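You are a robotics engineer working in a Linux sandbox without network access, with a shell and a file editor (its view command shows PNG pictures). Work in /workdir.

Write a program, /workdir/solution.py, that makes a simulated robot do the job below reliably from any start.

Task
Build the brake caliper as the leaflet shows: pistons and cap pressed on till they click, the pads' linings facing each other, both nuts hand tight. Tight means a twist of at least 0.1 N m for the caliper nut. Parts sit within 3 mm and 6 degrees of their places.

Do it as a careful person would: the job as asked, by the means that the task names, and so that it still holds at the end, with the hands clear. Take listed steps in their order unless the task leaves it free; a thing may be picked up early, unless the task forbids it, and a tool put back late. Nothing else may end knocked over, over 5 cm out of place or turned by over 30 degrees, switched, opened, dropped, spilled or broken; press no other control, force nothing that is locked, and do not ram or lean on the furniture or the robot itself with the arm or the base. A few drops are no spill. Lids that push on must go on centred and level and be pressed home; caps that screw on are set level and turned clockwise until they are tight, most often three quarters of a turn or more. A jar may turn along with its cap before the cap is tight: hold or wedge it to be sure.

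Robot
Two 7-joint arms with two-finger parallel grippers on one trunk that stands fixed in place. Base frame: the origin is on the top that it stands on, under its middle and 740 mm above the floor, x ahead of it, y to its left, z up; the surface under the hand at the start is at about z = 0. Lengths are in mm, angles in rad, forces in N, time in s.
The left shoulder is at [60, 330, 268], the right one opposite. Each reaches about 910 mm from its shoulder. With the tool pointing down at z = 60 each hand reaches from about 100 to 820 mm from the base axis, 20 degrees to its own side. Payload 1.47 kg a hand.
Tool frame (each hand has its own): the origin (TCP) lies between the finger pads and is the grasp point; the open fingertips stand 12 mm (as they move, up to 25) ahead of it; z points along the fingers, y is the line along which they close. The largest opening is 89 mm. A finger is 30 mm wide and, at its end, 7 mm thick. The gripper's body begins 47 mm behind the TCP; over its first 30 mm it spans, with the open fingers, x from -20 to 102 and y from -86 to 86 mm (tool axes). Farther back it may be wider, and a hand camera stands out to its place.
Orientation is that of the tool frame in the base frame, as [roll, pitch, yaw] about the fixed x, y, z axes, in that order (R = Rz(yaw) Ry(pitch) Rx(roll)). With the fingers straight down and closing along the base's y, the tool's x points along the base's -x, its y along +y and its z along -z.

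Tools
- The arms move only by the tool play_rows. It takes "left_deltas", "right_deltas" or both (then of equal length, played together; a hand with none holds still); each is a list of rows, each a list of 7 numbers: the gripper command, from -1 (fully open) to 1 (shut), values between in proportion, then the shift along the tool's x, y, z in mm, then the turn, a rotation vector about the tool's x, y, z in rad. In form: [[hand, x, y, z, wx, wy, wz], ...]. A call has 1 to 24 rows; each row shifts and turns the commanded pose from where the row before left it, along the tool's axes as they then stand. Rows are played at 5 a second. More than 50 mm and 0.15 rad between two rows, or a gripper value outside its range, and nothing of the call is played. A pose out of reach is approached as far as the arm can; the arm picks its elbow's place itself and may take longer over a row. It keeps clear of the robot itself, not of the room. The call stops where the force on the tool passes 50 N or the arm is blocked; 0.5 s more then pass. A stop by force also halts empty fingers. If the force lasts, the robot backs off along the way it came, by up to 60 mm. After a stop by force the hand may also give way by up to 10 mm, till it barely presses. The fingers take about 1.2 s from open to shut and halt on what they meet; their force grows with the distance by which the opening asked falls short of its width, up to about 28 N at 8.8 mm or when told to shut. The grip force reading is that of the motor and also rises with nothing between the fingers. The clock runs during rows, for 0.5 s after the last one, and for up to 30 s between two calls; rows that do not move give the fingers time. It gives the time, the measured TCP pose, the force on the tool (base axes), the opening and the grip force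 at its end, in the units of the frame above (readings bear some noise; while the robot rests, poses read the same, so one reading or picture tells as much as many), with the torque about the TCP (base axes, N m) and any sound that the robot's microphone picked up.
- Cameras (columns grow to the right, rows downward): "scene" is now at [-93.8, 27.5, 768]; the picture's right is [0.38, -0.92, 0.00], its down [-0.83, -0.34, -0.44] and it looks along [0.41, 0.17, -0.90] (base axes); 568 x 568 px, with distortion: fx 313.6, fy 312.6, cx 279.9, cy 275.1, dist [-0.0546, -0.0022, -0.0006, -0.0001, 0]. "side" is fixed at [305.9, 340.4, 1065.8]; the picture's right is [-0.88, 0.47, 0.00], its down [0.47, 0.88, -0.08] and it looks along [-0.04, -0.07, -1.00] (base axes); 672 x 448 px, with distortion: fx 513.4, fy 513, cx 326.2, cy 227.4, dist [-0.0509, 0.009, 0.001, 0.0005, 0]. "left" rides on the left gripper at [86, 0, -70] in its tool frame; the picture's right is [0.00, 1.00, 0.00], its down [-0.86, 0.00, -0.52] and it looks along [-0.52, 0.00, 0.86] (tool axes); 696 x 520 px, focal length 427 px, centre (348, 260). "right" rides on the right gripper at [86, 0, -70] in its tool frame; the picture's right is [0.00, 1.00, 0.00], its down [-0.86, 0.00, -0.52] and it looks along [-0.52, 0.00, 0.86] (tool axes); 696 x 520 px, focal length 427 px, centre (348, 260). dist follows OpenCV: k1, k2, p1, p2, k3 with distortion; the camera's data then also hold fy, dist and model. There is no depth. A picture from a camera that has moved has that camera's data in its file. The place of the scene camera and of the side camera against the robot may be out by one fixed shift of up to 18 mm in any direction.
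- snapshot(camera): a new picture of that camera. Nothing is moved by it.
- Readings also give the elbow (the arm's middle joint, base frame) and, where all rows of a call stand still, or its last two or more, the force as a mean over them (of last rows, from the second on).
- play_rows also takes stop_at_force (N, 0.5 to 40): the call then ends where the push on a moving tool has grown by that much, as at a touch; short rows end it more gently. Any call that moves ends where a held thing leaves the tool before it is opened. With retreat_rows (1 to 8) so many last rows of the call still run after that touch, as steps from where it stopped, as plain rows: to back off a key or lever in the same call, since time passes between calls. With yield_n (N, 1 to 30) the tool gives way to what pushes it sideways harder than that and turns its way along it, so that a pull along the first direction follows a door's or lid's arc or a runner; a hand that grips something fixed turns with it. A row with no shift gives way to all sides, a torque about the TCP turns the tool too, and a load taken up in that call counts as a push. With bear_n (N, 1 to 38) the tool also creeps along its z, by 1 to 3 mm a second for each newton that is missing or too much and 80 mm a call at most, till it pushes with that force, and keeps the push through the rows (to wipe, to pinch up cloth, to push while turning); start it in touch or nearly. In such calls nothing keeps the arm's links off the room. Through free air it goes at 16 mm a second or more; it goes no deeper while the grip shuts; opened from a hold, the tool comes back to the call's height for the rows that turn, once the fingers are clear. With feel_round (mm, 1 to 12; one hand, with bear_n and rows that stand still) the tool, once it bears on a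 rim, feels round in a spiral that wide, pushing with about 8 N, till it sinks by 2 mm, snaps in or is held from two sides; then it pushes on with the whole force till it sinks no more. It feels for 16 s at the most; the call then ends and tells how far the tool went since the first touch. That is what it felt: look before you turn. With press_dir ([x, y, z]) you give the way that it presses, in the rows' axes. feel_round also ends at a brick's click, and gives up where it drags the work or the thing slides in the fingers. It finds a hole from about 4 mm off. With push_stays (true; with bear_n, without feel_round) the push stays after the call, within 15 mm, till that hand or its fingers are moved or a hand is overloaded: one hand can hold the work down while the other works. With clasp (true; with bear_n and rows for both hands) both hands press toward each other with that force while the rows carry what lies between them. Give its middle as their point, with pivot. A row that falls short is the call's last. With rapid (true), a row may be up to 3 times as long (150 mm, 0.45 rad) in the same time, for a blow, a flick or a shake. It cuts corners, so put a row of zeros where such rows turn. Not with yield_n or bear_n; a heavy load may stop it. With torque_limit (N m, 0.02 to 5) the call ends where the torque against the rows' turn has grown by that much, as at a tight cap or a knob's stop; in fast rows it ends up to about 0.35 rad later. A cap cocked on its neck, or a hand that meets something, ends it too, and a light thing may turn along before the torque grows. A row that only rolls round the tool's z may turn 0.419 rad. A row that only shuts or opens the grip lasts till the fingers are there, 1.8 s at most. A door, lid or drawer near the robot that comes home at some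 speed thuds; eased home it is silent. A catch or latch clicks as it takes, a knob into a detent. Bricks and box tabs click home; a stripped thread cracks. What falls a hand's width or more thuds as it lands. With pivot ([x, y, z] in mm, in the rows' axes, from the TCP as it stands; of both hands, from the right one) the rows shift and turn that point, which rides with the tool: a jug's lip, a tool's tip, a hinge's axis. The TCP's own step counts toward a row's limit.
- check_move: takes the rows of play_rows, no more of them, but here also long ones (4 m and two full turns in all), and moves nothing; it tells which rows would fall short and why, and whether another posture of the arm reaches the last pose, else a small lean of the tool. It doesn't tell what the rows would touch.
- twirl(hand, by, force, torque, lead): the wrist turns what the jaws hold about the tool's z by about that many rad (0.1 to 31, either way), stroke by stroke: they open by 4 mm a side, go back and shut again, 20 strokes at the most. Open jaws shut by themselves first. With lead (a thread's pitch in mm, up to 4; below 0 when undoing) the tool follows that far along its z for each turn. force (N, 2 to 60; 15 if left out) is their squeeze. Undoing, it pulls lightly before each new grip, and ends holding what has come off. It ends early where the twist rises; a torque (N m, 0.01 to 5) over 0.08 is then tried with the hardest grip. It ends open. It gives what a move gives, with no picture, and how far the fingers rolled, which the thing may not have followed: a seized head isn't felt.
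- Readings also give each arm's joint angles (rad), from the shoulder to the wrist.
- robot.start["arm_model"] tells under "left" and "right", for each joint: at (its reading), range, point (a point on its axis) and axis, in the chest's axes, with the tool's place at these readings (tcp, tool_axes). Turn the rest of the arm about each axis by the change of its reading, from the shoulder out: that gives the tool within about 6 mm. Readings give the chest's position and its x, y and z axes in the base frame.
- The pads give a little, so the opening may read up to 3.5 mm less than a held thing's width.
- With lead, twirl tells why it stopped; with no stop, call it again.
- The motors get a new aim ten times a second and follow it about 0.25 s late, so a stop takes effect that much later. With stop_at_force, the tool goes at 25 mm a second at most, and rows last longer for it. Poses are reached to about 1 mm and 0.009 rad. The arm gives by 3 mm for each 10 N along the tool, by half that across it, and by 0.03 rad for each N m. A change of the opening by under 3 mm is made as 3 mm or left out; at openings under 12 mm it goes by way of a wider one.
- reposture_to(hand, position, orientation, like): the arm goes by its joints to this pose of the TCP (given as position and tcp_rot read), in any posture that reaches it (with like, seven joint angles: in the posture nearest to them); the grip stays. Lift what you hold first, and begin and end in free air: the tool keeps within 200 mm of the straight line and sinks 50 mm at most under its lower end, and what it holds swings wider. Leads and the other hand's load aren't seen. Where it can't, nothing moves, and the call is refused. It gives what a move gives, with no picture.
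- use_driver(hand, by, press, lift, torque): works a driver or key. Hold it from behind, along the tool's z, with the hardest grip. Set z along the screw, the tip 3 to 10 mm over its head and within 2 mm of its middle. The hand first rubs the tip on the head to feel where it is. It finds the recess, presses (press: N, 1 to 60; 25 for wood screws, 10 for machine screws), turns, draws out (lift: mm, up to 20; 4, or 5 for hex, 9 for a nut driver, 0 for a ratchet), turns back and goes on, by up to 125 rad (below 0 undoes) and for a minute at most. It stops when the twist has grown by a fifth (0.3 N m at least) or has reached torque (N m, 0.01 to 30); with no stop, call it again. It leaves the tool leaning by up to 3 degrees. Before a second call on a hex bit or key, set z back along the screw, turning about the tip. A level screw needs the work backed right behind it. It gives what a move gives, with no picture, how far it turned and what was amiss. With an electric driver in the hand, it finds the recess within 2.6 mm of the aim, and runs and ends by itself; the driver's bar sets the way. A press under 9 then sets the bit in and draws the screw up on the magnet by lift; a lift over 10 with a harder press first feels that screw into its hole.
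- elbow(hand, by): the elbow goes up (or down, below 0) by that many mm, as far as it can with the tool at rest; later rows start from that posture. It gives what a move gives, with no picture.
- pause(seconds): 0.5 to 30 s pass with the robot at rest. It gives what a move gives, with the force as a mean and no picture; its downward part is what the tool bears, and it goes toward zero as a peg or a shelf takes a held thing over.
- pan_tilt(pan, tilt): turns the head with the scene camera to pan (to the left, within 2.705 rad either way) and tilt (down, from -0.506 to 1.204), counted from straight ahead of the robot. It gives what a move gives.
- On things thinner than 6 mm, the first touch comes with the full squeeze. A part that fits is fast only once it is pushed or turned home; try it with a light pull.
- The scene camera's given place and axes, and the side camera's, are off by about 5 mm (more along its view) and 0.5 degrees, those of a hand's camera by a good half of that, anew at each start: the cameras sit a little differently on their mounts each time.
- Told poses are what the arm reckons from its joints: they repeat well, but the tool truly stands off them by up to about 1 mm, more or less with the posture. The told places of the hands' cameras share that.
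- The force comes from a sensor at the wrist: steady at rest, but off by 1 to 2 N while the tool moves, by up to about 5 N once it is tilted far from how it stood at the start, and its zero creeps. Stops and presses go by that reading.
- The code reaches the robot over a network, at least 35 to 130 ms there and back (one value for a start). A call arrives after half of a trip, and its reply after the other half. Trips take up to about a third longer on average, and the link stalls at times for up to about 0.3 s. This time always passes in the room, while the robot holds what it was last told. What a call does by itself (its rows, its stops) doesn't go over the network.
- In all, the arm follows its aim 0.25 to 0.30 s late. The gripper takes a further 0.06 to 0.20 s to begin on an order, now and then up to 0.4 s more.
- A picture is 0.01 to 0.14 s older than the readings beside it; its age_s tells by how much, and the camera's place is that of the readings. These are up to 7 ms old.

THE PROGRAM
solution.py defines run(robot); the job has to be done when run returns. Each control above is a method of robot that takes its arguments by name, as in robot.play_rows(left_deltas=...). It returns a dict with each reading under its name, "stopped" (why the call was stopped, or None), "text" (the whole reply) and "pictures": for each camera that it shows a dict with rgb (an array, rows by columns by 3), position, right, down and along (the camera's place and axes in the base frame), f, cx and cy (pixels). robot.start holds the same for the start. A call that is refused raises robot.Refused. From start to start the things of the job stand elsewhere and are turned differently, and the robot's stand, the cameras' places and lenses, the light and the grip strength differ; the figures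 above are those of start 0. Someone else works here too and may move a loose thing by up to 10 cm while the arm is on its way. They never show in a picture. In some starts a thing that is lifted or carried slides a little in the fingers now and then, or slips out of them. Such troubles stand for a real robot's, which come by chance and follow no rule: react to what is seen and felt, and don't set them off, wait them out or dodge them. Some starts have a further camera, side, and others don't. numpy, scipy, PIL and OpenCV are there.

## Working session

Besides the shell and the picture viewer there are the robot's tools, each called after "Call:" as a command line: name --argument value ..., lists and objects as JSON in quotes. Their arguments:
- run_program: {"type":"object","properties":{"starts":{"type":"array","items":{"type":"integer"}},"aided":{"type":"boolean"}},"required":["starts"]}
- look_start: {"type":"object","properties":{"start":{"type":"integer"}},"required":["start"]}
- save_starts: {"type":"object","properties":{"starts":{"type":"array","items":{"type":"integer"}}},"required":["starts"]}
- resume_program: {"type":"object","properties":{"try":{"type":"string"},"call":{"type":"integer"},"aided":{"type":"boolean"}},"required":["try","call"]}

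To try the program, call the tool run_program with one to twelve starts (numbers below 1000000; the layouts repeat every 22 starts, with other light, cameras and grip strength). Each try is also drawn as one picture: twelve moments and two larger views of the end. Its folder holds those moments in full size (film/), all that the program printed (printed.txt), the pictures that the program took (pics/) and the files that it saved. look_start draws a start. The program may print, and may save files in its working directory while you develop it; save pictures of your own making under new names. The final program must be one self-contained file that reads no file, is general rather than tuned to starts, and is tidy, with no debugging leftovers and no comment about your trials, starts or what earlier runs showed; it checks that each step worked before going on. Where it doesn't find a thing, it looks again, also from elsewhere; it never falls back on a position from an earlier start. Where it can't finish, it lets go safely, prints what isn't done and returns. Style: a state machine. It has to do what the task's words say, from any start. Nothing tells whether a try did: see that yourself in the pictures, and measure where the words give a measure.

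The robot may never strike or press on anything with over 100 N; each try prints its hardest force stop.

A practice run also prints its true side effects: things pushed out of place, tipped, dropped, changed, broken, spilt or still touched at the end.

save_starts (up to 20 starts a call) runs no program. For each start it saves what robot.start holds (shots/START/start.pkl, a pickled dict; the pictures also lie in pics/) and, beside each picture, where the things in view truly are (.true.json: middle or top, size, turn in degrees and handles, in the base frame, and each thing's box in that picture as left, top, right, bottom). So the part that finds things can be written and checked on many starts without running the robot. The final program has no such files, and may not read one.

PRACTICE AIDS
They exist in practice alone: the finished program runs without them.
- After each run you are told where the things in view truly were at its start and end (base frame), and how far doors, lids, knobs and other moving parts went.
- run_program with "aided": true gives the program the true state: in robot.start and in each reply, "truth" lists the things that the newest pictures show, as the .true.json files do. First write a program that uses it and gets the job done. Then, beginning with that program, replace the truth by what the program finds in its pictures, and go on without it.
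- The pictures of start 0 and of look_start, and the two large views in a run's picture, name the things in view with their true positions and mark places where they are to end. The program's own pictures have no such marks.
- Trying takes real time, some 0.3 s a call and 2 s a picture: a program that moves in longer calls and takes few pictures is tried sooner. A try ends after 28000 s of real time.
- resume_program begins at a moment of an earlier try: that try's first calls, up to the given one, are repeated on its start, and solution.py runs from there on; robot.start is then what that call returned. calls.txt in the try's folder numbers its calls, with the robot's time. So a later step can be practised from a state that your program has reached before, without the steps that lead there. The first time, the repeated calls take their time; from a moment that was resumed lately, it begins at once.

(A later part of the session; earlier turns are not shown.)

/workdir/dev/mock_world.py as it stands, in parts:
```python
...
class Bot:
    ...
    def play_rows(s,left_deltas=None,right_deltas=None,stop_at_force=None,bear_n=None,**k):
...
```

```bash
cd /workdir; cat dev/src/b_shapes.py dev/src/f_camera.py; cat dev/dbg.py; cat dev/build.sh dev/lg.sh dev/tr.sh
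```

```text
# --------------------------------------------------------------------------- what the things look like

SIDES = (1, -1)
BOARD_TOP, DECK, TOWER_TOP, STUD_TOP = 9.0, 56.0, 84.0, 120.0
BORES = [(18.5 * side, -6.0) for side in SIDES]
PIN_HOLES = [(26.0 * side, 20.5) for side in SIDES]
STUDS = [(57.0 * side, 0.0) for side in SIDES]
EARS = [(26.0 * side, 18.5) for side in SIDES]
CASTING = hull(rectangle(-40, 40, -28, 28), *[circle(16, stud) for stud in STUDS])


def body_shape():
    deck = hull(rectangle(-40, 40, -28, 28), rectangle(-42.5, 42.5, -26.7, 26.7))
    layers = [Layer(rectangle(-85, 85, -55, 55), 0, 13, edges="t"), Layer(CASTING, 27.5, DECK - 5, edges="b"),
              Layer(deck, DECK - 5, DECK, [circle(3.7, hole) for hole in PIN_HOLES], "t")]
    for side, stud in zip(SIDES, STUDS):
        tower = hull(circle(16, stud), [(42.5 * side, 26.7), (42.5 * side, -26.7)])
        layers += [Layer(tower, DECK - 5, TOWER_TOP, edges="t"),
                   Layer(circle(3.8, stud), TOWER_TOP, STUD_TOP - 1, edges="s"),
                   Layer(circle(3.0, stud), STUD_TOP - 1, STUD_TOP, edges="t")]
    return Shape(layers, 2.0, [Layer(circle(17, bore), DECK, DECK, edges="t") for bore in BORES])


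def half_layers(z):
    return [Layer(CASTING, z, z + 22, [circle(4.5, stud) for stud in STUDS], "tb"),
            *[Layer(circle(13.3, (19.2 * side, 0)), z + 22, z + 24.5, edges="t") for side in SIDES],
            Layer(circle(5, corners=6), z + 22, z + 27, edges="t"), Layer(circle(2.5), z + 27, z + 36, edges="ts")]


def pad_shape(plate, lining):
    return Shape([Layer(rectangle(-38, 38, -25.9, 11.1, 4.2), *plate, edges="tb"),
                  *[Layer(rectangle(*sorted((1.05 * side, 35.4 * side)), -23.9, 8.7, 1.2), *lining, edges="tb") for side in SIDES],
                  *[Layer(hull(circle(7.85, ear), circle(7.85, (ear[0], 8))), *plate, [circle(4.3, ear)], "tb") for ear in EARS]], 1.5)


BODY_SHAPE = body_shape()
HALF_SHAPE = Shape(half_layers(0))
CLOSED_BODY_SHAPE = Shape(BODY_SHAPE.layers + half_layers(TOWER_TOP))
LOWER_PAD_SHAPE, UPPER_PAD_SHAPE = pad_shape((0, 4), (4, 8.7)), pad_shape((5, 9), (0, 5))
PISTON_SHAPE = Shape([Layer(circle(16), 0, 4, edges="bs"), Layer(circle(16), 4, 21.4, [circle(12.4)], "s"),
                      Layer(circle(15.6), 21.4, 22, [circle(12.4)], "t")], 1.5)
PIN_SHAPE = Shape([Layer(circle(1.95), 0, 1.5, edges="b"), Layer(circle(3.4), 1.5, 43.5),
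                   Layer(circle(1.95), 43.5, 45, edges="t")], 1.2)
NUT_SHAPE = Shape([Layer(circle(8.5), 0, 1.2, [circle(4.3)], "tb"),
                   Layer(circle(7.5, corners=6), 1.2, 12, [circle(4.3)], "ts")], 1.0)
CAP_SHAPE = Shape([Layer(circle(6.1), 0, 11.5), Layer(circle(5), 11.5, 13, edges="t")], 1.0)

SOCKETS = [(45, -50), (85, -50)]
PAD_BOARD_SHAPE = Shape([Layer(rectangle(-115, 115, -90, 90), 0, BOARD_TOP, edges="t"),
                         *[Layer(rectangle(x - 3, x + 3, 18, 62), 8, 16.5, edges="") for x in (-70, -40, 40, 70)],
                         *[Layer(circle(20.5, (x, -50)), 8, 12, [circle(17, (x, -50))], "") for x in (-75, -12)],
                         *[Layer(circle(9, at), 8, 23, [circle(4, at)], "t") for at in SOCKETS]], 4.0)
PARTS_BOARD_SHAPE = Shape([Layer(rectangle(-95, 95, -90, 90), 0, BOARD_TOP, edges="t"),
                           *[Layer(rectangle(x - 4, x + 4, 15, 65), 8, 18, edges="t") for x in (-30, 30)],
                           *[Layer(circle(3.3, (x, -50)), 8, 16, edges="") for x in (-55, 0, 55)]], 4.0)
LEAFLET_SHAPE = Shape([Layer(hull([(-96, 0), (96, 0), (0, 265)]), -210, 210)], 10.0)


def resting(shape, pose):
    """The pose shifted till the shape stands on the plane z = 0 with its centre over the origin."""
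    return shift(*-apply(pose, shape.centre)[:2], -apply(pose, shape.corners)[:, 2].min()) @ pose


def rests(shape, tilt=0, headings=(0,), spins=(0,)):
    """Ways to lie on the table with the given tilt of the shape's z; the angles are in degrees."""
    return [resting(shape, turn(Z * a) @ turn(Y * b) @ turn(Z * c))
            for a, b, c in np.radians(list(itertools.product(headings, [tilt], spins)))]


def tinted(lowest_hue, highest_hue, saturation):
    """A test for colours between red (hue 0) and yellow (hue 1)."""
    def test(colours, _):
        red, green, blue = np.moveaxis(colours, -1, 0)
        hue = (green - blue) / np.maximum(red - blue, 1)
        return (hue > lowest_hue) & (hue < highest_hue) & (red - blue > saturation * red + 3)
    return test


def black(colours, surroundings):
    return colours.max(-1) < 0.7 * np.percentile(surroundings.max(-1), 70)


def grey(colours, _):
    return ~ORANGE(colours, None)


def standing_out(colours, surroundings):
    unlike = norm(np.log(colours + 15)[:, None] - np.log(surroundings + 15))
    return (np.percentile(unlike, 20, axis=1) > 0.15) & ~ORANGE(colours, None)


def brass(colours, surroundings):
    return standing_out(colours, surroundings) & tinted(0.4, 1.0, 0.3)(colours, None)


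def any_colour(colours, _):
    return np.ones(len(colours), bool)


@dataclass(eq=False)
class Kind:
    """A sort of thing; `upright` and `fallen` are the ways it may lie, `wobble` how far it may tilt from them."""

    name: str
    shape: Shape
    colour: callable
    wobble: float
    upright: list
    fallen: list = field(default_factory=list)


RED, ORANGE, COPPER = tinted(-0.4, 0.2, 0.2), tinted(0.12, 0.5, 0.6), tinted(0.1, 0.7, 0.42)
FINELY, COARSELY = range(0, 180, 5), range(0, 360, 20)
LEAFLET = Kind("leaflet", LEAFLET_SHAPE, any_colour, 0.001, rests(LEAFLET_SHAPE, 90, range(50, 131, 3), [90]))
PAD_BOARD = Kind("pad board", PAD_BOARD_SHAPE, any_colour, 0.001, rests(PAD_BOARD_SHAPE, 0, FINELY))
PARTS_BOARD = Kind("parts board", PARTS_BOARD_SHAPE, any_colour, 0.001, rests(PARTS_BOARD_SHAPE, 0, FINELY))
BODY = Kind("caliper body", BODY_SHAPE, any_colour, 0.001, rests(BODY_SHAPE, 0, FINELY))
CLOSED_BODY = replace(BODY, shape=CLOSED_BODY_SHAPE)
HALF = Kind("outer half", HALF_SHAPE, RED, 0.2, rests(HALF_SHAPE, 0, FINELY))
LOWER_PAD = Kind("pad with its lining up", LOWER_PAD_SHAPE, grey, 0.1, rests(LOWER_PAD_SHAPE, 0, range(0, 360, 6)))
UPPER_PAD = Kind("pad with its lining down", UPPER_PAD_SHAPE, COPPER, 0.1, rests(UPPER_PAD_SHAPE, 0, range(0, 360, 6)))
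PISTON = Kind("piston", PISTON_SHAPE, any_colour, 0.05, rests(PISTON_SHAPE), rests(PISTON_SHAPE, 90, range(0, 360, 10)))
PIN = Kind("pin", PIN_SHAPE, brass, 0.05, rests(PIN_SHAPE), rests(PIN_SHAPE, 90, FINELY))
NUT = Kind("nut", NUT_SHAPE, standing_out, 0.15, rests(NUT_SHAPE, 0, range(0, 60, 15)),
           rests(NUT_SHAPE, 37, COARSELY, (0, 30)) + rests(NUT_SHAPE, 98, COARSELY, (0, 30)))
CAP = Kind("cap", CAP_SHAPE, black, 0.05, rests(CAP_SHAPE), rests(CAP_SHAPE, 90, COARSELY))
FLAT_PARTS = (LOWER_PAD, UPPER_PAD, HALF)


@dataclass(eq=False)
class Thing:
    kind: Kind
    pose: np.ndarray
    score: float = 0.0

    @property
    def shape(self):
        return self.kind.shape

    @property
    def centre(self):
        return apply(self.pose, self.shape.centre)

    def distance(self, points):
        return self.shape.distance(apply(inverse(self.pose), points))

    def hides(self, points, eye):
        return self.shape.hides(*(apply(inverse(self.pose), p) for p in (points, eye)))


# --------------------------------------------------------------------------- the hand cameras

NOMINAL_MOUNT = shift(86, 0, -70) @ turn(-0.5433 * Y) @ turn(PI / 2 * Z)
FINGERTIP_POSE = frame(np.array([Z, X, Y]).T)


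def fingertip_shape():
    """The tips of the open fingers, with only those edges that the camera sees against the background."""
    layers = []
    for side in SIDES:
        layers += [Layer(rectangle(-26, 10.97, -14.6, 14.6, 2.94), *sorted((44.4 * side, 46.4 * side)), edges="tb"),
                   Layer(rectangle(-27, 12.27, -16, 16, 4.2), *sorted((46.4 * side, 51.2 * side)))]
    shape = Shape(layers, 1.0)
    mirrored_eye = 2 * shape.points - apply(inverse(FINGERTIP_POSE), NOMINAL_MOUNT[:3, 3])
    near_tip = shape.points[:, 0] > np.where(np.abs(shape.points[:, 2]) > 48, 0, -22)
    shape.keep(near_tip & ~shape.hides(shape.points, mirrored_eye))
    return shape


def camera_mount(picture):
    """Where a hand camera truly sits in the tool frame, told by where it sees the open fingers."""
    view, tips = View(picture, NOMINAL_MOUNT), fingertip_shape()
    axes = NOMINAL_MOUNT[:3, :3]
    slides = {depth: slide(view, tips, shift(*axes[:, 2] * depth) @ FINGERTIP_POSE, 30, outline_only=True)
              for depth in range(-7, 8)}
    depth = max(slides, key=lambda key: slides[key][0])
    pose = shift(*axes @ [*slides[depth][1] / view.scale_at(5 * Z), depth]) @ FINGERTIP_POSE
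    pose = fit([view], tips, pose, [4, 4, 4, 0.01, 0.01, 0.01], outline_only=True)
    return FINGERTIP_POSE @ inverse(pose) @ NOMINAL_MOUNT


def finger_corners(gap):
    """Corners, in the tool frame, of convex pieces that cover the fingers."""
    half, tip = gap / 2, finger_length(gap)
    blade = [(15.2, -0.5, 0.8), (16.6, 1.5, -0.5), (16.6, 7.5, -0.5), (15.2, -0.5, 42), (16.6, 8, 42), (9, 20, 22)]
    links = [(9, 20, 22), (12, -1, 40), (14, 42, 48), (20, -half, 85), (20, 50, 85)]
    return [np.array([(x * edge, side * (half + out), tip - back) for x, out, back in piece for edge in SIDES])
            for piece in (blade, links) for side in SIDES]


def grasp_seen(view, shape, grasp):
    """The pose of a held part in the tool frame; it may have slid or swivelled between the jaws."""
    def merit(pose):
        return likeness(view, shape, pose)[0] - norm(difference(pose, grasp) * [0.04, 0, 0.008, 0, 0.4, 0])

    starts = [nudged(grasp, np.array([x, 0, z, 0, pitch, 0]))
              for x, z, pitch in itertools.product((0, -3, 3), np.arange(-9, 14, 1.5), (0, -0.12, 0.12))]
    starts = [grasp, *sorted(starts, key=merit)[-8:]]
    return max((fit([view], shape, pose, [0.15, 0.15, 1.5, 0.01, 0.04, 0.02]) for pose in starts), key=merit)


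# ---- development hooks
import pickle, time
_LOG = open('log.txt', 'w'); _RIG = []; _SHOTS = []
def log(*a):
    with np.printoptions(precision=2, suppress=True, linewidth=220):
        print(f"{_RIG[-1].reading['time_s']:.0f}" if _RIG else '', *[round(float(v), 2) if isinstance(v, (float, np.floating)) else v for v in a], file=_LOG, flush=True)
def P(pose): return np.r_[pose[:3, 3], np.degrees(rotvec(pose))]
def DP(a, b): return difference(a, b) * [1, 1, 1, 57.3, 57.3, 57.3]
_init = Rig.__init__
def _rig_init(self, robot):
    _init(self, robot); _RIG.append(self)
Rig.__init__ = _rig_init
_CALLS = open('trace.txt', 'w'); _call = Rig.call
def _rig_call(self, control, **k):
    r = _call(self, control, **k)
    h = k.get('hand') or ('left' if 'left_deltas' in k else 'right')
    o = {a: b for a, b in k.items() if 'deltas' not in a and a not in ('like', 'orientation', 'hand', 'position')}
    print(r['time_s'], control, h, o, r[h + '_position'], 'F', r[h + '_force'], 'M', r[h + '_moment'], 'gap', r[h + '_finger_gap'], r[h + '_grip_force'], (r['stopped'] or '').split(';')[0].replace('the force on the tool changed by as much as was asked', 'TOUCH'), r[h + '_joint angles'] if 'block' in (r['stopped'] or '') else '',
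          {a: b for a, b in r.items() if not a.startswith(('left', 'right', 'chest', 'head', 'stop')) and a not in ('text', 'pictures', 'truth', 'time_s', 'stopped')} or '', file=_CALLS, flush=True)
    return r
Rig.call = _rig_call
_look = Arm.look
def _arm_look(self):
    v = _look(self); v.number = len(_SHOTS); _SHOTS.append(1)
    with open('views.pkl', 'ab') as f:
        pickle.dump(dict(png=cv2.imencode('.png', v.rgb)[1], f=v.focal[0], cx=v.middle[0] + .5, cy=v.middle[1] + .5, pose=v.pose, tool=self.pose, gap=self.gap, arm=self.name, t=self.rig.reading['time_s'],
                         things=[(getattr(getattr(t, 'kind', None), 'name', '?'), t.pose, t is self.load) for t in self.room.things], grasp=self.grasp), f)
    print(f'v{v.number}', end=' ', file=_LOG)
    return v
Arm.look = _arm_look
import traceback
_TN = {'piston': 'brake piston', 'pin': 'pad pin', 'pad with its lining up': 'brake pad', 'pad with its lining down': 'brake pad', 'outer half': 'outer caliper half', 'nut': 'caliper nut', 'cap': 'bleed nipple cap'}
def truth(job):
    T = job.rig.reading.get('truth') or []
    b = [t for t in T if t['name'] == 'caliper body']
    if not b or not job.part: return
    B = shift(*b[0]['centre'][:2]) @ turn(Z * np.radians(b[0]['yaw']))
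    log('   TRUE body', b[0]['centre'][:2], b[0]['yaw'], *[(apply(inverse(B), t['centre']).round(1).tolist(), t['tilt']) for t in T if t['name'] == _TN[job.part.kind.name] and norm(apply(inverse(B), t['centre'])[:2]) < 75])
def _wrap(cls, name, after, before=lambda *a: None):
    f = getattr(cls, name) if cls else globals()[name]
    def g(*a, **k):
        pre = before(*a); t = time.process_time()
        try: r = f(*a, **k)
        except Exception as e:
            log('!!', name, repr(e)); raise
        after(r, pre, time.process_time() - t, *a); return r
    g.__name__ = name
    if cls: setattr(cls, name, g)
    else: globals()[name] = g
def _state(r, p, t, j, n):
    x = ()
    if n == 'inspect': x = (j.part.centre, 'tilt', np.degrees(np.arccos(min(1, j.part.pose[2, 2]))), 'score', j.part.score)
    if n == 'pick': x = (j.plan.arm.name, P(j.plan.grasp)[:3], 'lean', np.degrees(lean_of(j.plan.arm.pose)), 'gap', j.plan.arm.gap, j.plan.arm.read('grip_force'), 'q6', j.plan.arm.posture[5], '' if j.plan.layover is None else ('LAYOVER', j.plan.layover[:3, 3], np.degrees(np.arccos(min(1, j.plan.layover[2, 2]))).round()))
    if n == 'survey': x = [f"{t.kind.name[-6:]}{t.centre.round().astype(int).tolist()}{t.score:.2f}" for t in j.room.things]
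    if n in ('press', 'screw'): x = (j.step.fast,)
    if n == 'insert': x = ('q6', j.plan.arm.posture[5])
    log('==', n, p, f'cpu{t:.0f}', *x)
    if n == 'check': truth(j)
if 'Job' in globals():
    for _n in ('survey', 'inspect', 'pick', 'set_down', 'insert', 'press', 'screw', 'check', 'recover', 'finish'):
        _wrap(Job, _n, lambda r, p, t, j, n=_n: _state(r, p, t, j, n), lambda j: j.step.kind.name[-9:] if j.step else '')
    _wrap(Job, 'refit_body', lambda r, p, t, j, v, *a: log('   body', DP(j.body.pose, p), 'z', j.body.pose[2, 3], rated(v, BODY, j.body.pose, j.fitted).score, rated(v, BODY, j.body.pose @ turn(PI * Z), j.fitted).score if a else ''), lambda j, *a: j.body.pose.copy())
    _wrap(Job, 'release', lambda *a: None, lambda j, arm, play: arm.load and log('   release', DP(arm.pose @ arm.grasp, j.part.pose), 'F', arm.read('force')))
    _wrap(None, 'grasp_seen', lambda r, p, t, v, s, g: log('   grasp', DP(r, g), likeness(v, s, r)[0], 'SLID' if norm(DP(r, g) * [1, 1, 1, .3, .3, .3]) > 1 else ''))
    _wrap(None, 'pinned_down', lambda r, p, t, v, k, poses, *a: log('   pinned', k.name[-9:], r.centre - apply(poses[0][1], k.shape.centre), 'tilt', np.degrees(angle_between(r.pose[:3, 2], poses[0][1][:3, 2])), r.score))
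#!/bin/bash
# build.sh [extra files...] : solution.py = src + extras
cd /workdir; cat dev/src/*.py "$@" > solution.py; python3 -c "import ast;ast.parse(open('solution.py').read())"; wc -l solution.py
#!/bin/bash
# lg.sh RUN START from to : log between robot times
awk -v a=$3 -v b=$4 '{for(i=1;i<=NF;i++) if($i ~ /^[0-9]+$/){t=$i;break}; if(t>=a && t<=b) print}' /workdir/runs/$1_start$2/${5:-log}.txt | tr -s ' ' | sed 's/\[ /[/g' | cut -c1-${W:-170}
#!/bin/bash
awk -v a=$3 -v b=$4 '$1>=a && $1<=b' /workdir/runs/$1_start$2/trace.txt | tr -s ' ' | sed "s/, /,/g; s/play_rows/P/; s/reposture_to/R/; s/'stop_at_force'/saf/; s/ {} / /" | cut -c1-${W:-170}
```

```bash
cd /workdir; sed -n 148,162p runs/023_start238/calls.txt | cut -c1-200; grep -n "feel_round" runs/023_start*/trace.txt runs/021_start*/trace.txt | tr -s ' ' | sed "s/'press_dir'[^}]*//" | cut -c1-260
```

```text
148 299.6 s pause
149 299.7 s snapshot
150 301.9 s play_rows
151 302.9 s pause
152 303.0 s snapshot
153 304.1 s play_rows
154 306.2 s play_rows
155 307.9 s play_rows
156 309.7 s play_rows
157 311.3 s play_rows
158 312.9 s play_rows
159 313.9 s reposture_to
160 315.0 s reposture_to
161 316.1 s pause
162 316.1 s snapshot
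runs/023_start228/trace.txt:127:304.2 play_rows right {'bear_n': 8, 'feel_round': 5, } [285.3, 47.5, 93.0] F [-3.0, 0.4, 12.6] M [-0.05, -0.03, -0.01] gap 6.8 27.7 {'the right tool went since the first touch': [0.4, -2.2, -1.2]}
runs/023_start228/trace.txt:393:1174.0 play_rows left {'bear_n': 8, 'feel_round': 5, } [258.1, 29.5, 141.8] F [1.2, 0.4, 1.0] M [0.03, 0.14, 0.02] gap 12.3 12.9 stopped in row 10 (left hand): it sank and bears again, or is held from two sides {'the left tool w
runs/023_start231/trace.txt:46:130.2 play_rows left {'bear_n': 8, 'feel_round': 5, } [237.2, 185.8, 83.8] F [0.0, 0.9, 1.5] M [0.06, -0.04, 0.02] gap 30.8 27.8 stopped in row 10 (left hand): it sank and bears again, or is held from two sides {'the left tool we
runs/023_start231/trace.txt:123:284.9 play_rows left {'bear_n': 8, 'feel_round': 5, } [269.6, 187.1, 96.4] F [0.7, 0.8, 0.6] M [-0.04, -0.01, 0.0] gap 6.6 27.3 stopped in row 10 (left hand): it sank and bears again, or is held from two sides {'the left tool we
runs/023_start231/trace.txt:414:1046.3 play_rows right {'bear_n': 8, 'feel_round': 5, } [255.3, 150.7, 143.6] F [1.3, 0.1, 2.0] M [-0.05, 0.04, 0.02] gap 13.3 27.9 stopped in row 10 (right hand): it sank and bears again, or is held from two sides {'the right t
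runs/023_start231/trace.txt:459:1314.0 play_rows left {'bear_n': 8, 'feel_round': 5, } [241.4, 254.2, 135.5] F [0.0, 2.8, 12.4] M [-0.06, 0.13, 0.0] gap 12.9 28.0 {'the left tool went since the first touch': [1.5, 0.4, -1.2]}
runs/023_start232/trace.txt:93:198.7 play_rows right {'bear_n': 8, 'feel_round': 5, } [184.7, -70.1, 81.1] F [0.1, -0.2, 1.2] M [0.04, -0.03, 0.0] gap 31.2 28.0 stopped in row 10 (right hand): it sank and bears again, or is held from two sides {'the right tool
runs/023_start237/trace.txt:595:1715.3 play_rows left {'bear_n': 8, 'feel_round': 5, } [199.6, -48.6, 139.7] F [0.9, -0.3, 1.3] M [0.1, 0.12, 0.01] gap 12.5 12.2 stopped in row 10 (left hand): it sank and bears again, or is held from two sides {'the left tool 
runs/023_start238/trace.txt:126:307.9 play_rows right {'bear_n': 8, 'feel_round': 5, } [239.5, 23.2, 80.9] F [-0.5, -0.1, 0.6] M [-0.04, -0.02, -0.01] gap 32.0 28.0 stopped in row 6 (right hand): the force on the tool passed its limit at 61 N (the readings are
runs/023_start238/trace.txt:201:463.1 play_rows right {'bear_n': 8, 'feel_round': 5, } [247.3, -6.3, 93.0] F [1.9, 7.1, 4.4] M [0.25, -0.04, 0.0] gap 6.8 27.0 {'the right tool went since the first touch': [-1.5, -2.3, -1.4]}
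runs/023_start238/trace.txt:419:1196.9 play_rows left {'bear_n': 8, 'feel_round': 5, } [220.2, 15.7, 141.2] F [-1.9, 0.6, 3.2] M [-0.14, -0.32, 0.01] gap 12.0 9.1 stopped in row 10 (left hand): it sank and bears again, or is held from two sides {'the left tool
runs/023_start242/trace.txt:109:286.0 play_rows left {'bear_n': 8, 'feel_round': 5, } [277.6, 195.7, 85.0] F [0.8, -1.4, -0.8] M [-0.02, 0.16, -0.1] gap 31.7 27.3 stopped in row 10 (left hand): the force on the tool passed its limit at 53 N (the readings are f
runs/023_start242/trace.txt:150:371.1 play_rows left {'bear_n': 8, 'feel_round': 5, } [243.5, 171.5, 96.4] F [0.2, 0.3, 0.8] M [-0.02, 0.02, -0.02] gap 6.7 27.6 stopped in row 10 (left hand): it sank and bears again, or is held from two sides {'the left tool w
runs/023_start246/trace.txt:91:197.0 play_rows right {'bear_n': 8, 'feel_round': 5, } [159.6, -123.2, 81.7] F [-0.2, 0.0, -0.3] M [0.0, -0.02, 0.01] gap 31.6 28.2 stopped in row 10 (right hand): the force on the tool passed its limit at 52 N (the readings are 
runs/023_start246/trace.txt:133:275.7 play_rows right {'bear_n': 8, 'feel_round': 5, } [165.2, -70.1, 93.2] F [0.4, 0.8, 0.2] M [0.07, 0.0, -0.01] gap 6.8 27.9 stopped in row 10 (right hand): it sank and bears again, or is held from two sides {'the right tool 
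runs/023_start246/trace.txt:162:329.8 play_rows right {'bear_n': 8, 'feel_round': 5, } [138.6, -113.1, 94.9] F [-0.3, 1.1, 1.1] M [0.01, 0.07, 0.0] gap 6.8 27.7 stopped in row 10 (right hand): it sank and bears again, or is held from two sides {'the right tool
runs/023_start246/trace.txt:281:577.8 play_rows right {'bear_n': 8, 'feel_round': 5, } [212.8, -66.8, 138.6] F [-9.5, 1.4, 10.6] M [0.04, 0.28, 0.09] gap 12.8 27.7 {'the right tool went since the first touch': [2.3, -1.2, -1.1]}
runs/023_start246/trace.txt:421:1237.3 play_rows right {'bear_n': 8, 'feel_round': 5, } [164.2, -105.4, 143.0] F [0.1, -0.3, 2.7] M [-0.01, 0.05, 0.0] gap 12.1 8.9 stopped in row 10 (right hand): it sank and bears again, or is held from two sides {'the right t
runs/023_start258/trace.txt:46:122.7 play_rows left {'bear_n': 8, 'feel_round': 5, } [234.9, 187.1, 82.9] F [0.4, -0.2, 0.9] M [-0.02, -0.05, 0.0] gap 30.8 27.7 stopped in row 10 (left hand): it sank and bears again, or is held from two sides {'the left tool w
runs/023_start258/trace.txt:172:396.7 play_rows left {'bear_n': 8, 'feel_round': 5, } [266.0, 204.4, 96.1] F [-0.3, 0.1, 0.6] M [0.03, 0.01, -0.01] gap 6.8 28.3 stopped in row 10 (left hand): it sank and bears again, or is held from two sides {'the left tool w
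runs/023_start258/trace.txt:206:476.8 play_rows left {'bear_n': 8, 'feel_round': 5, } [242.1, 243.1, 85.8] F [0.0, 1.1, 0.2] M [-0.09, 0.02, 0.03] gap 6.8 27.8 stopped in row 10 (left hand): it sank and bears again, or is held from two sides {'the left tool we
runs/023_start258/trace.txt:413:1060.5 play_rows right {'bear_n': 8, 'feel_round': 5, } [193.4, 247.8, 143.4] F [0.9, -0.6, -0.1] M [0.1, 0.04, -0.03] gap 12.8 25.5 stopped in row 10 (right hand): it sank and bears again, or is held from two sides {'the right 
```

```bash
cd /workdir; W=330 dev/tr.sh 023 238 299 316; W=330 dev/tr.sh 023 242 278 292; W=330 dev/tr.sh 023 231 124 136; for s in 228 231 232 237 238 242 246 258; do grep -A0 "release" runs/023_start$s/log.txt | head -2 | tr -s ' ' | cut -c1-150; done
```

```text
299.6 pause right {'seconds': 0.5} [239.3,23.5,140.5] F [-0.2,-0.2,-0.9] M [0.04,-0.02,0.0] gap 32.0 27.9 
301.9 P right [239.5,23.7,102.3] F [-0.1,0.2,-1.3] M [-0.02,0.0,0.01] gap 32.0 28.2 
302.9 pause right {'seconds': 0.5} [239.5,23.8,102.5] F [-0.1,0.2,-1.2] M [-0.02,-0.01,0.02] gap 32.0 27.6 
304.1 P right [239.6,23.1,94.2] F [-0.1,-0.1,-0.7] M [0.02,-0.01,0.0] gap 32.0 28.0 
306.2 P right {saf: 4} [239.4,22.9,88.1] F [0.1,0.2,-0.9] M [-0.03,0.03,0.01] gap 32.0 28.0 stopped in row 8 (right hand): TOUCH 
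307.9 P right {'bear_n': 8,'feel_round': 5,'press_dir': [0.010999778168008756,0.007592121292799351,0.9999106782980819]} [239.5,23.2,80.9] F [-0.5,-0.1,0.6] M [-0.04,-0.02,-0.01] gap 32.0 28.0 stopped in row 6 (right hand): the force on the tool passed its limit at 61 N (the readings are from after the stop) {'the right tool went
309.7 P right [239.6,22.3,80.9] F [0.0,-0.1,-0.2] M [0.01,0.01,0.0] gap 40.0 0.1 
311.3 P right [239.5,22.4,131.5] F [-0.3,0.4,-0.6] M [-0.05,-0.04,0.0] gap 40.0 0.0 
312.9 P right [239.7,22.5,131.6] F [-0.1,0.2,-0.6] M [-0.02,0.0,0.0] gap 0.0 21.1 
313.9 R right [225.3,0.8,111.6] F [0.4,0.4,-0.3] M [-0.04,0.07,0.01] gap 0.0 21.6 
315.0 R right [239.2,22.5,134.3] F [-0.2,0.0,-0.3] M [0.01,-0.03,0.01] gap 0.0 21.5 
279.3 P left [278.1,195.5,96.5] F [-0.1,0.0,-0.2] M [-0.01,-0.03,-0.01] gap 31.7 27.9 
281.3 P left {saf: 4} [278.5,195.5,90.9] F [0.1,0.1,-0.6] M [-0.06,0.02,0.0] gap 31.7 27.9 stopped in row 7 (left hand): TOUCH 
286.0 P left {'bear_n': 8,'feel_round': 5,'press_dir': [0.3419582634502767,-0.004315770943542935,0.9397052304734893]} [277.6,195.7,85.0] F [0.8,-1.4,-0.8] M [-0.02,0.16,-0.1] gap 31.7 27.3 stopped in row 10 (left hand): the force on the tool passed its limit at 53 N (the readings are from after the stop) {'the left tool went sin
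286.6 P left [277.3,195.9,84.9] F [-0.3,0.2,1.2] M [-0.06,-0.04,-0.01] gap 40.8 0.2 stopped in row 1 (left hand): the force on the tool passed its limit at 50 N (the readings are from after the stop) 
288.2 P left [277.2,196.1,135.3] F [0.0,0.1,0.5] M [-0.04,-0.02,0.0] gap 40.0 0.1 
290.0 P left [277.2,196.1,135.2] F [0.2,0.3,0.4] M [-0.07,0.0,0.0] gap 0.0 22.0 
291.1 R left [282.4,196.1,134.3] F [0.3,0.2,-0.1] M [-0.06,0.02,-0.02] gap 0.0 22.4 
125.3 P left [238.8,185.1,96.7] F [0.0,0.0,-0.8] M [0.01,-0.02,0.01] gap 30.8 27.6 
127.3 P left {saf: 4} [238.3,185.3,92.3] F [-0.2,-0.1,-0.6] M [0.01,-0.04,0.0] gap 30.8 28.1 stopped in row 6 (left hand): TOUCH 
130.2 P left {'bear_n': 8,'feel_round': 5,'press_dir': [-0.19572824146051704,-0.0015618481019223224,0.9806569309015665]} [237.2,185.8,83.8] F [0.0,0.9,1.5] M [0.06,-0.04,0.02] gap 30.8 27.8 stopped in row 10 (left hand): it sank and bears again,or is held from two sides {'the left tool went since the first touch': [-1.0,0.7,-8.4
131.3 P left [237.2,185.8,83.7] F [0.0,-0.2,0.0] M [0.02,0.0,0.0] gap 40.2 0.2 
133.2 P left [237.2,185.1,134.7] F [-0.2,0.1,-0.1] M [-0.02,-0.03,-0.01] gap 40.2 0.1 
134.9 P left [237.3,185.5,134.4] F [-0.3,-0.1,-0.2] M [0.02,-0.05,-0.01] gap 0.0 20.6 
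145 release [ 0.27 0.18 11.18 0.29 -0.62 150.16] F [ 0.3 0.1 -0.5]
--
130 release [ -0.89 0.71 9.42 -0.34 -0.45 -45. ] F [0. 0.9 1.5]
--
126 release [ -0.05 0.2 10.42 -0.05 0.15 -74.93] F [-0.1 0. -0.5]
--
130 release [ 0.03 -0.34 10.67 -0.04 0.11 -135.02] F [-0.3 0.3 -0.5]
--
142 release [ 0.29 0.34 11.24 -0.26 -0.22 45.16] F [ 0.2 1.1 -1. ]
--
113 release [ 0.22 0.08 11.15 0.67 -0.07 75.06] F [ 0.2 0.4 -0.6]
--
128 release [ 0.2 0.23 12.92 0.18 -0.13 -60.03] F [-0.2 -0.1 0.6]
--
123 release [ -1.26 0.77 9.02 -0.51 0.1 134.93] F [ 0.4 -0.2 0.9]
--
```

```bash
cd /workdir; grep -n FEELING_OFFSETS dev/src/*.py | cut -c1-80; cat > solution.py <<'EOF'
def run(robot):
    r = robot.play_rows(right_deltas=[[1,0,0,0,0,0,0]]*10, bear_n=3, feel_round=5, press_dir=[0.011,0.0076,0.9999])
    print(r['time_s'], r['right_position'], r['right_force'], r['stopped'], r.get('the right tool went since the first touch'))
EOF
```

```text
dev/src/k_job.py:34:FEELING_OFFSETS = np.vstack([np.zeros((2, 2)), circle(1.5, c
```

Call:
resume_program --try "023_start238" --call 154 --aided true

```text
start 238: the program ran to its end; ended at 309 s after 1 calls; force stops 1, the hardest at 62 N; side effects: bc piston is still touched; picture: runs/024_start238/film.png
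truly, at the start (base frame, mm): caliper body middle [222.0, 13.0, 60.0], turned -170.0 degrees; pad pin middle [175.0, 190.0, 32.0], turned -90.0 degrees; brake pad middle [271.0, 290.0, 23.0], turned -90.0 degrees; pad pin middle [175.0, 150.0, 32.0], turned -90.0 degrees; brake pad middle [271.0, 180.0, 23.0], turned 90.0 degrees; outer caliper half middle [276.0, -261.0, 33.0], turned 158.0 degrees; brake piston middle [175.0, 310.0, 20.0], turned -90.0 degrees; caliper nut middle [168.0, -303.0, 15.0], turned 58.0 degrees; brake piston middle [175.0, 247.0, 20.0], turned -90.0 degrees; caliper nut middle [117.0, -174.0, 8.0], turned 72.0 degrees; bleed nipple cap middle [133.0, -205.0, 16.0], turned 98.0 degrees; brake caliper leaflet middle [485.0, 114.0, 133.0], turned -78.0 degrees; orange t-shirt middle [467.0, -248.0, 44.0], its own corners (two of the hem, then the upper outer ends) [[373.0, -256.0, 4.0], [477.0, -229.0, 2.0], [386.0, -377.0, 12.0], [398.0, -188.0, 1.0]], the middle of its top edge [577.0, -280.0, 5.0], 12% lying open; brake pad board middle [225.0, 235.0, 12.0], turned -90.0 degrees; caliper parts board middle [218.0, -209.0, 9.0], turned -90.0 degrees
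truly, at the end (base frame, mm): caliper body middle [222.0, 13.0, 60.0], turned -170.0 degrees; pad pin middle [175.0, 190.0, 32.0], turned -90.0 degrees; brake pad middle [271.0, 290.0, 23.0], turned -90.0 degrees; pad pin middle [175.0, 150.0, 32.0], turned -90.0 degrees; brake pad middle [271.0, 180.0, 23.0], turned 90.0 degrees; outer caliper half middle [276.0, -261.0, 33.0], turned 158.0 degrees; brake piston middle [203.0, 16.0, 49.0], turned -32.0 degrees; caliper nut middle [168.0, -303.0, 15.0], turned 58.0 degrees; brake piston middle [238.0, 22.0, 58.0], turned -156.0 degrees; caliper nut middle [117.0, -174.0, 8.0], turned 72.0 degrees; bleed nipple cap middle [133.0, -205.0, 16.0], turned 98.0 degrees; brake pad board middle [225.0, 235.0, 12.0], turned -90.0 degrees; caliper parts board middle [218.0, -209.0, 9.0], turned -90.0 degrees; brake caliper leaflet middle [485.0, 114.0, 133.0], turned -78.0 degrees; orange t-shirt middle [467.0, -248.0, 44.0], its own corners (two of the hem, then the upper outer ends) [[373.0, -256.0, 4.0], [477.0, -229.0, 2.0], [386.0, -377.0, 12.0], [398.0, -188.0, 1.0]], the middle of its top edge [577.0, -280.0, 5.0], 12% lying open
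309.2 [238.3, 22.5, 81.4] [0.8, 0.3, -0.2] stopped in row 10 (right hand): the force on the tool passed its limit at 62 N (the readings are from after the stop); the commanded pose is now the measured one [-0.8, -0.5, 0.3]
```

```bash
cd /workdir; for s in 231 242 237; do echo == $s; grep -n '!!' runs/023_start$s/log.txt | tr -s ' ' | cut -c1-150; done; W=200 dev/lg.sh 023 237 1225 1275; W=220 dev/tr.sh 023 237 1255 1275
```

```text
== 231
47:308 !! inspect Setback('the pin is not where it was')
52:399 !! inspect Setback('the pin is not where it was')
58:493 !! pick Setback('no way to take the pin')
63:590 !! inspect Setback('the pin is not where it was')
68:683 !! inspect Setback('the pin is not where it was')
== 242
19:159 !! inspect Setback('the piston is not where it was')
53:v39 420 !! pick Setback('the fingers missed the pin')
58:507 !! inspect Setback('the pin is not where it was')
63:599 !! inspect Setback('the pin is not where it was')
69:v64 711 !! pick Setback('the fingers missed the pin')
74:798 !! inspect Setback('the pin is not where it was')
80:886 !! pick Setback('no way to take the pin')
85:985 !! inspect Setback('the pin is not where it was')
91:1068 !! pick Setback('no way to take the pin')
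== 237
34:265 !! inspect Setback('the pin is not where it was')
53:443 !! inspect Setback('the pin is not where it was')
112:791 !! insert Refused('it found no way there; nothing moved')
120:908 !! inspect Refused('it found no way there; nothing moved')
141:v99 1268 !! pick Setback('the fingers met something by the nut')
v95 v96 1226 body [-0.2 -0.28 0.11 -0.08 0.12 -0.12] z -0.36 0.68 
1226 pinned nut [0.47 -0.16 -0.03] tilt 1.76 0.81
1226 == check nut cpu1
1226 TRUE body [201.0, -48.0] 101.0 ([57.1, 0.1, 112.0], 0)
v97 v98 1244 pinned nut [-0.19 0.25 1.06] tilt 0.87 0.69
1244 == inspect nut cpu4 [210.41 -160.21 8.28] tilt 102.34 score 0.69
v99 1268 !! pick Setback('the fingers met something by the nut')
1272 == recover nut cpu0
1257.1 P right [209.5,-161.4,78.8] F [-0.1,0.0,-0.1] M [-0.01,-0.02,-0.02] gap 28.3 0.1 
1258.9 R right [265.8,-198.5,95.5] F [-0.4,0.1,0.1] M [-0.02,-0.07,-0.02] gap 28.3 0.1 
1262.0 R right [246.9,-175.4,92.7] F [-0.4,0.0,-0.4] M [0.0,-0.07,-0.02] gap 28.3 0.0 
1263.5 R right [209.3,-156.8,79.2] F [-0.2,-0.3,-0.1] M [0.04,-0.04,-0.02] gap 28.3 0.0 
1264.5 pause right {'seconds': 0.5} [209.6,-157.0,79.3] F [-0.1,-0.3,-0.1] M [0.04,-0.02,-0.03] gap 28.3 0.0 
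1266.0 P right [209.7,-157.1,54.1] F [-0.4,-0.1,-0.3] M [0.02,-0.07,-0.03] gap 28.3 0.2 
1268.5 P right {saf: 5} [210.6,-156.8,34.6] F [-0.5,-0.2,-0.5] M [0.04,-0.09,-0.04] gap 28.3 0.1 stopped in row 9 (right hand): TOUCH 
1269.5 P right [210.6,-156.9,34.5] F [-0.6,-0.1,-0.5] M [0.04,-0.1,-0.04] gap 34.3 0.1 
1271.5 P right [210.3,-157.5,84.7] F [-0.4,-0.1,-0.4] M [0.02,-0.07,-0.04] gap 34.3 0.1 
1273.5 R right [326.8,-289.1,180.6] F [-0.3,-0.1,-0.2] M [0.0,-0.06,-0.01] gap 34.3 0.1 
```

```bash
cd /workdir; W=330 dev/lg.sh 023 231 290 800; W=250 dev/lg.sh 023 237 1275 1420; W=220 dev/tr.sh 023 237 1375 1420 | grep -B2 -A2 saf
```

```text
v27 v28 297 body [-0.35 0.25 -0.23 0.05 -0.05 -0.01] z 0.17 0.86 
297 pinned pin [0.07 0.1 0.65] tilt 0.54 0.83
297 == check pin cpu1
297 TRUE body [240.0, 203.0] -73.0 ([26.1, 20.3, 61.0], 0)
v29 v30 308 pinned pin [26.62 -26.51 -27.17] tilt 90.21 0.37
308 !! inspect Setback('the pin is not where it was')
312 == recover pin cpu0
v31 v32 v33 v34 350 == survey pin cpu90 eaflet[461, 277, 133]0.64 cloth[470, -70, 55]0.00 r body[240, 203, 60]0.86 piston[239, 184, 49]0.91 piston[229, 219, 49]0.93 pin[267, 184, 60]0.80 board[225, 436, 11]0.82 board[224, -15, 9]0.75 ing up[272, 490, 22]0.84 g down[272, 380, 23]0.92 r half[227, 39, 33]0.67 pin[144, -58, 32]0.80 
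v35 v36 389 body [0.5 -0.49 -0.09 0.01 -0.11 0.05] z -0.08 0.83 0.67
v37 v38 399 pinned pin [16.23 9.13 12.03] tilt 0.75 0.35
399 !! inspect Setback('the pin is not where it was')
402 == recover pin cpu0
v39 v40 v41 v42 442 == survey pin cpu94 eaflet[461, 278, 133]0.65 cloth[467, -72, 55]0.00 r body[240, 203, 60]0.86 piston[239, 183, 49]0.91 piston[228, 219, 49]0.93 pin[267, 184, 61]0.80 board[225, 436, 11]0.77 board[224, -14, 9]0.74 ing up[272, 490, 22]0.79 g down[272, 380, 23]0.84 r half[227, 39, 33]0.68 pin[144, -68, 31]0.81 
v43 v44 485 body [0.32 0.01 0.09 -0.06 0. -0.01] z 0.14 0.81 0.68
v45 v46 493 pinned pin [27.01 -17.48 -26.59] tilt 90.11 0.56
493 == inspect pin cpu3 [171.7 -88.6 4.91] tilt 90.05 score 0.56
493 !! pick Setback('no way to take the pin')
502 == recover pin cpu0
v47 v48 v49 v50 542 == survey pin cpu82 eaflet[462, 277, 133]0.64 cloth[467, -71, 55]0.00 r body[239, 203, 60]0.86 piston[239, 184, 49]0.91 piston[228, 219, 49]0.93 pin[267, 184, 61]0.80 board[225, 435, 11]0.84 board[225, -14, 9]0.77 ing up[272, 490, 22]0.82 g down[272, 380, 23]0.84 r half[227, 39, 33]0.72 pin[138, -66, 31]0.82 
v51 v52 581 body [0.26 -0.19 0.13 0.03 -0.05 0.11] z 0.18 0.83 0.67
v53 v54 590 pinned pin [2.02 -23.06 -29.93] tilt 90.69 0.33
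590 !! inspect Setback('the pin is not where it was')
594 == recover pin cpu0
v55 v56 v57 v58 631 == survey pin cpu106 eaflet[461, 277, 133]0.64 cloth[466, -69, 55]0.00 r body[240, 203, 60]0.86 piston[239, 184, 49]0.91 piston[228, 219, 49]0.93 pin[267, 184, 61]0.80 board[225, 436, 11]0.84 board[225, -15, 9]0.75 ing up[272, 490, 22]0.85 g down[272, 381, 23]0.93 r half[226, 39, 33]0.67 pin[185, 374, 31]0.73
v59 v60 673 body [0.4 -0.32 0.03 -0.01 -0.01 0.06] z 0.07 0.79 0.66
v61 v62 683 pinned pin [-23.76 15.55 -25.7 ] tilt 89.34 0.42
683 !! inspect Setback('the pin is not where it was')
687 == recover pin cpu0
v63 v64 v65 v66 728 == survey pin cpu77 eaflet[461, 278, 133]0.66 cloth[469, -71, 55]0.00 r body[240, 203, 60]0.86 piston[239, 184, 49]0.91 piston[229, 219, 49]0.93 pin[267, 184, 61]0.80 board[225, 435, 11]0.80 board[225, -14, 9]0.78 ing up[271, 490, 22]0.81 g down[271, 380, 23]0.86 r half[226, 39, 32]0.73 pin[175, 350, 31]0.80 
v67 v68 768 body [0.2 -0.16 -0.08 0.07 -0.08 0.02] z -0.01 0.83 0.68
v69 v70 776 pinned pin [0.28 0.72 -0.07] tilt 0.2 0.75
776 == inspect pin cpu3 [175.45 350.01 31.38] tilt 0.21 score 0.75
v100 v101 v102 v103 1303 == survey nut cpu80 eaflet[540, 110, 133]0.79 cloth[565, -317, 55]0.00 r body[201, -49, 60]0.93 piston[203, -29, 49]0.92 piston[210, -66, 49]0.91 pin[175, -27, 60]0.73 pin[185, -78, 61]0.68 ing up[198, -49, 64]0.84 g down[198
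v104 v105 1341 body [0.02 0.63 -0.73 0.13 -0.2 -0.23] z -0.72 0.78 0.76
v106 v107 1354 pinned nut [-0.09 0.45 0.24] tilt 1.07 0.7
1354 == inspect nut cpu2 [209.82 -160.32 7.55] tilt 101.37 score 0.7
v108 1373 == pick nut cpu7 left [-16.25 0. 15.82] lean 29.79 gap 14.9 28.0 q6 2.02 ('LAYOVER', array([303.51, -64.72, 8.82]), np.float64(101.0))
1376 grasp [-0.01 0.09 -4.92 0.06 -2.58 0.47] 0.62 SLID
v109 1384 release [0.02 -0.1 4.2 -0.14 0.04 0.05] F [0.1 -0.5 0.3]
1387 == set_down nut cpu0
v110 v111 1395 pinned nut [-0.54 -0.03 0.23] tilt 1.08 0.61
1395 == inspect nut cpu3 [298.86 -58.48 7.86] tilt 101.8 score 0.61
1376.5 pause right {'seconds': 0.5} [358.6,-315.4,359.7] F [-0.4,0.1,-0.2] M [-0.02,-0.06,-0.02] gap 88.8 0.1 
1378.4 P left [298.7,-58.6,48.6] F [0.3,-0.4,-0.3] M [0.03,0.07,0.04] gap 14.9 28.3 
1382.7 P left {saf: 4} [298.8,-58.8,30.8] F [0.1,-0.8,0.4] M [0.06,0.04,0.01] gap 14.9 27.3 stopped in row 19 (left hand): TOUCH 
1383.9 P left {saf: 4} [298.8,-58.8,30.8] F [0.1,-0.5,0.3] M [0.05,0.06,0.02] gap 14.9 28.0 stopped in row 3 (left hand): TOUCH 
1385.1 P left [298.8,-58.8,30.7] F [0.4,-0.5,-0.6] M [0.07,0.09,0.03] gap 26.9 0.0 
1386.7 P left [298.4,-58.2,81.2] F [0.3,-0.7,-0.2] M [0.07,0.06,0.02] gap 26.9 0.1 
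--
1414.6 pause right {'seconds': 0.5} [358.6,-315.2,359.7] F [-0.3,0.0,-0.4] M [-0.01,-0.05,-0.02] gap 88.8 0.1 
1416.0 P left [294.5,-51.5,54.4] F [0.4,-0.7,-0.3] M [0.09,0.07,0.02] gap 29.3 0.0 
1418.4 P left {saf: 5} [294.7,-51.7,29.9] F [0.2,-0.5,0.1] M [0.05,0.03,0.0] gap 29.3 0.2 
1419.8 P left [294.9,-51.3,29.6] F [0.0,-0.8,0.0] M [0.1,0.01,0.0] gap 14.9 28.1 
```

```bash
cd /workdir; W=130 dev/lg.sh 023 242 380 1100 | grep -v "body\|recover\|survey"; W=900 dev/lg.sh 023 242 0 1100 | grep survey | grep -o "pin\[[^]]*\][0-9.]*" | tr '\n' ' '; grep -o "pad pin middle [^;]*;" runs/023_start242/*.txt | head
```

```text
384 pinned pin [-0.1 -0.16 0.24] tilt 0.37 0.83
384 == check pin cpu1
v37 v38 395 pinned pin [-0.34 0.08 1.04] tilt 1.4 0.95
395 == inspect pin cpu4 [169.15 341.68 32.49] tilt 1.39 score 0.95
v39 420 !! pick Setback('the fingers missed the pin')
v46 v47 507 pinned pin [3.06 3.27 -9.81] tilt 90.6 0.27
507 !! inspect Setback('the pin is not where it was')
v54 v55 599 pinned pin [-3.46 1.68 -12.06] tilt 0.13 0.21
599 !! inspect Setback('the pin is not where it was')
v62 v63 691 pinned pin [0.05 -0.27 -0.22] tilt 0.29 0.87
691 == inspect pin cpu3 [169.47 342.09 31.23] tilt 0.3 score 0.87
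v64 711 !! pick Setback('the fingers missed the pin')
v71 v72 798 pinned pin [-30.46 18.54 -25.59] tilt 89.25 0.46
798 !! inspect Setback('the pin is not where it was')
v79 v80 886 pinned pin [-31.89 -1.06 -7.01] tilt 79.11 0.63
886 == inspect pin cpu3 [145.7 329.94 5.41] tilt 91.44 score 0.63
886 !! pick Setback('no way to take the pin')
v87 v88 985 pinned pin [-9.13 0.58 -0.81] tilt 179.29 0.42
985 !! inspect Setback('the pin is not where it was')
v95 v96 1068 pinned pin [0.49 -34.36 -8.19] tilt 42.18 0.45
1068 == inspect pin cpu2 [150.29 330.43 4.92] tilt 89.78 score 0.45
1068 !! pick Setback('no way to take the pin')
1083 == finish pin cpu0
pin[172, 383, 31]0.83 pin[169, 343, 31]0.70 pin[172, 383, 31]0.85 pin[169, 343, 31]0.74 pin[238, 170, 61]0.93 pin[182, 365, 31]0.70 pin[238, 170, 61]0.93 pin[106, 266, 22]0.66 pin[238, 170, 61]0.93 pin[169, 342, 31]0.77 pin[238, 170, 61]0.93 pin[183, 366, 31]0.73 pin[238, 170, 61]0.93 pin[173, 330, 12]0.66 pin[238, 170, 61]0.93 pin[277, -75, 12]0.56 pin[238, 170, 61]0.93 pin[152, 361, 13]0.56 
```

```bash
cd /workdir; W=220 dev/tr.sh 023 242 408 426; echo; W=220 dev/tr.sh 023 242 703 716; W=200 dev/lg.sh 023 242 330 372 | grep pick;  W=220 dev/tr.sh 023 242 335 356 | grep -A2 "saf: 5"
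```

```text
408.3 R left [184.0,327.2,107.0] F [0.3,0.4,0.4] M [-0.08,0.0,0.03] gap 22.4 0.0 
410.7 R left [177.9,349.2,121.1] F [0.0,0.0,0.1] M [-0.03,0.01,-0.01] gap 22.4 0.1 
412.6 R left [165.1,342.0,117.7] F [-0.2,0.2,0.2] M [-0.06,-0.04,-0.01] gap 22.4 0.0 
413.6 pause right {'seconds': 0.5} [358.4,-314.7,359.9] F [0.2,0.1,-0.3] M [-0.01,0.04,-0.01] gap 88.8 0.1 
414.7 P left [165.2,342.2,110.0] F [0.2,0.3,0.0] M [-0.07,0.02,0.0] gap 22.4 0.1 
418.3 P left {saf: 5} [165.4,342.2,108.8] F [0.0,0.3,0.2] M [-0.07,-0.02,0.01] gap 22.4 0.1 
419.5 P left [165.4,342.2,108.7] F [-0.1,0.2,0.2] M [-0.05,-0.02,0.0] gap 0.0 22.2 
421.0 P left [165.4,342.2,108.7] F [-0.1,0.3,0.1] M [-0.06,-0.03,0.01] gap 6.1 0.0 
423.0 P left [165.0,342.1,158.8] F [0.4,0.6,0.0] M [-0.1,0.05,0.02] gap 6.1 0.0 
424.4 R left [182.2,423.2,209.9] F [0.1,0.2,0.4] M [-0.05,0.0,-0.01] gap 6.1 0.0 
425.9 R left [161.5,512.7,257.6] F [0.3,0.0,-0.4] M [-0.03,0.04,-0.02] gap 6.1 0.1 

705.6 P left [222.0,314.5,202.1] F [-0.2,0.1,-0.2] M [-0.07,-0.04,-0.01] gap 22.7 0.0 
707.0 R left [168.0,341.3,116.6] F [0.0,0.0,0.5] M [-0.04,-0.03,-0.02] gap 22.7 0.1 
708.0 pause right {'seconds': 0.5} [358.6,-314.8,360.4] F [0.0,0.4,-0.3] M [-0.06,0.0,-0.02] gap 88.8 0.1 
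709.1 P left [167.8,341.5,105.8] F [0.3,0.2,0.6] M [-0.08,0.0,0.0] gap 22.7 0.1 
710.1 P left {saf: 5} [168.1,341.4,105.9] F [-0.2,0.1,0.4] M [-0.06,-0.05,-0.01] gap 22.7 0.1 
711.3 P left [168.2,341.7,104.9] F [0.0,0.2,0.4] M [-0.07,-0.02,0.0] gap 0.0 22.4 
712.5 P left [168.1,341.7,104.9] F [-0.1,0.2,0.4] M [-0.08,-0.02,0.0] gap 6.1 0.0 
714.4 P left [168.2,341.9,155.1] F [0.2,0.2,0.1] M [-0.08,0.03,-0.01] gap 6.1 0.0 
715.9 R left [209.7,485.7,193.4] F [-0.3,-0.3,-0.2] M [-0.03,-0.02,-0.01] gap 6.1 0.1 
v32 357 == pick pin cpu10 left [24. 0. 52.72] lean 18.65 gap 6.7 27.7 q6 2.03 
353.6 P left {saf: 5} [168.0,383.3,67.3] F [-0.2,0.2,0.6] M [-0.06,-0.05,0.0] gap 22.4 0.1 
355.0 P left [167.9,383.4,67.6] F [0.1,0.3,0.2] M [-0.05,0.01,0.0] gap 6.7 28.1 
```

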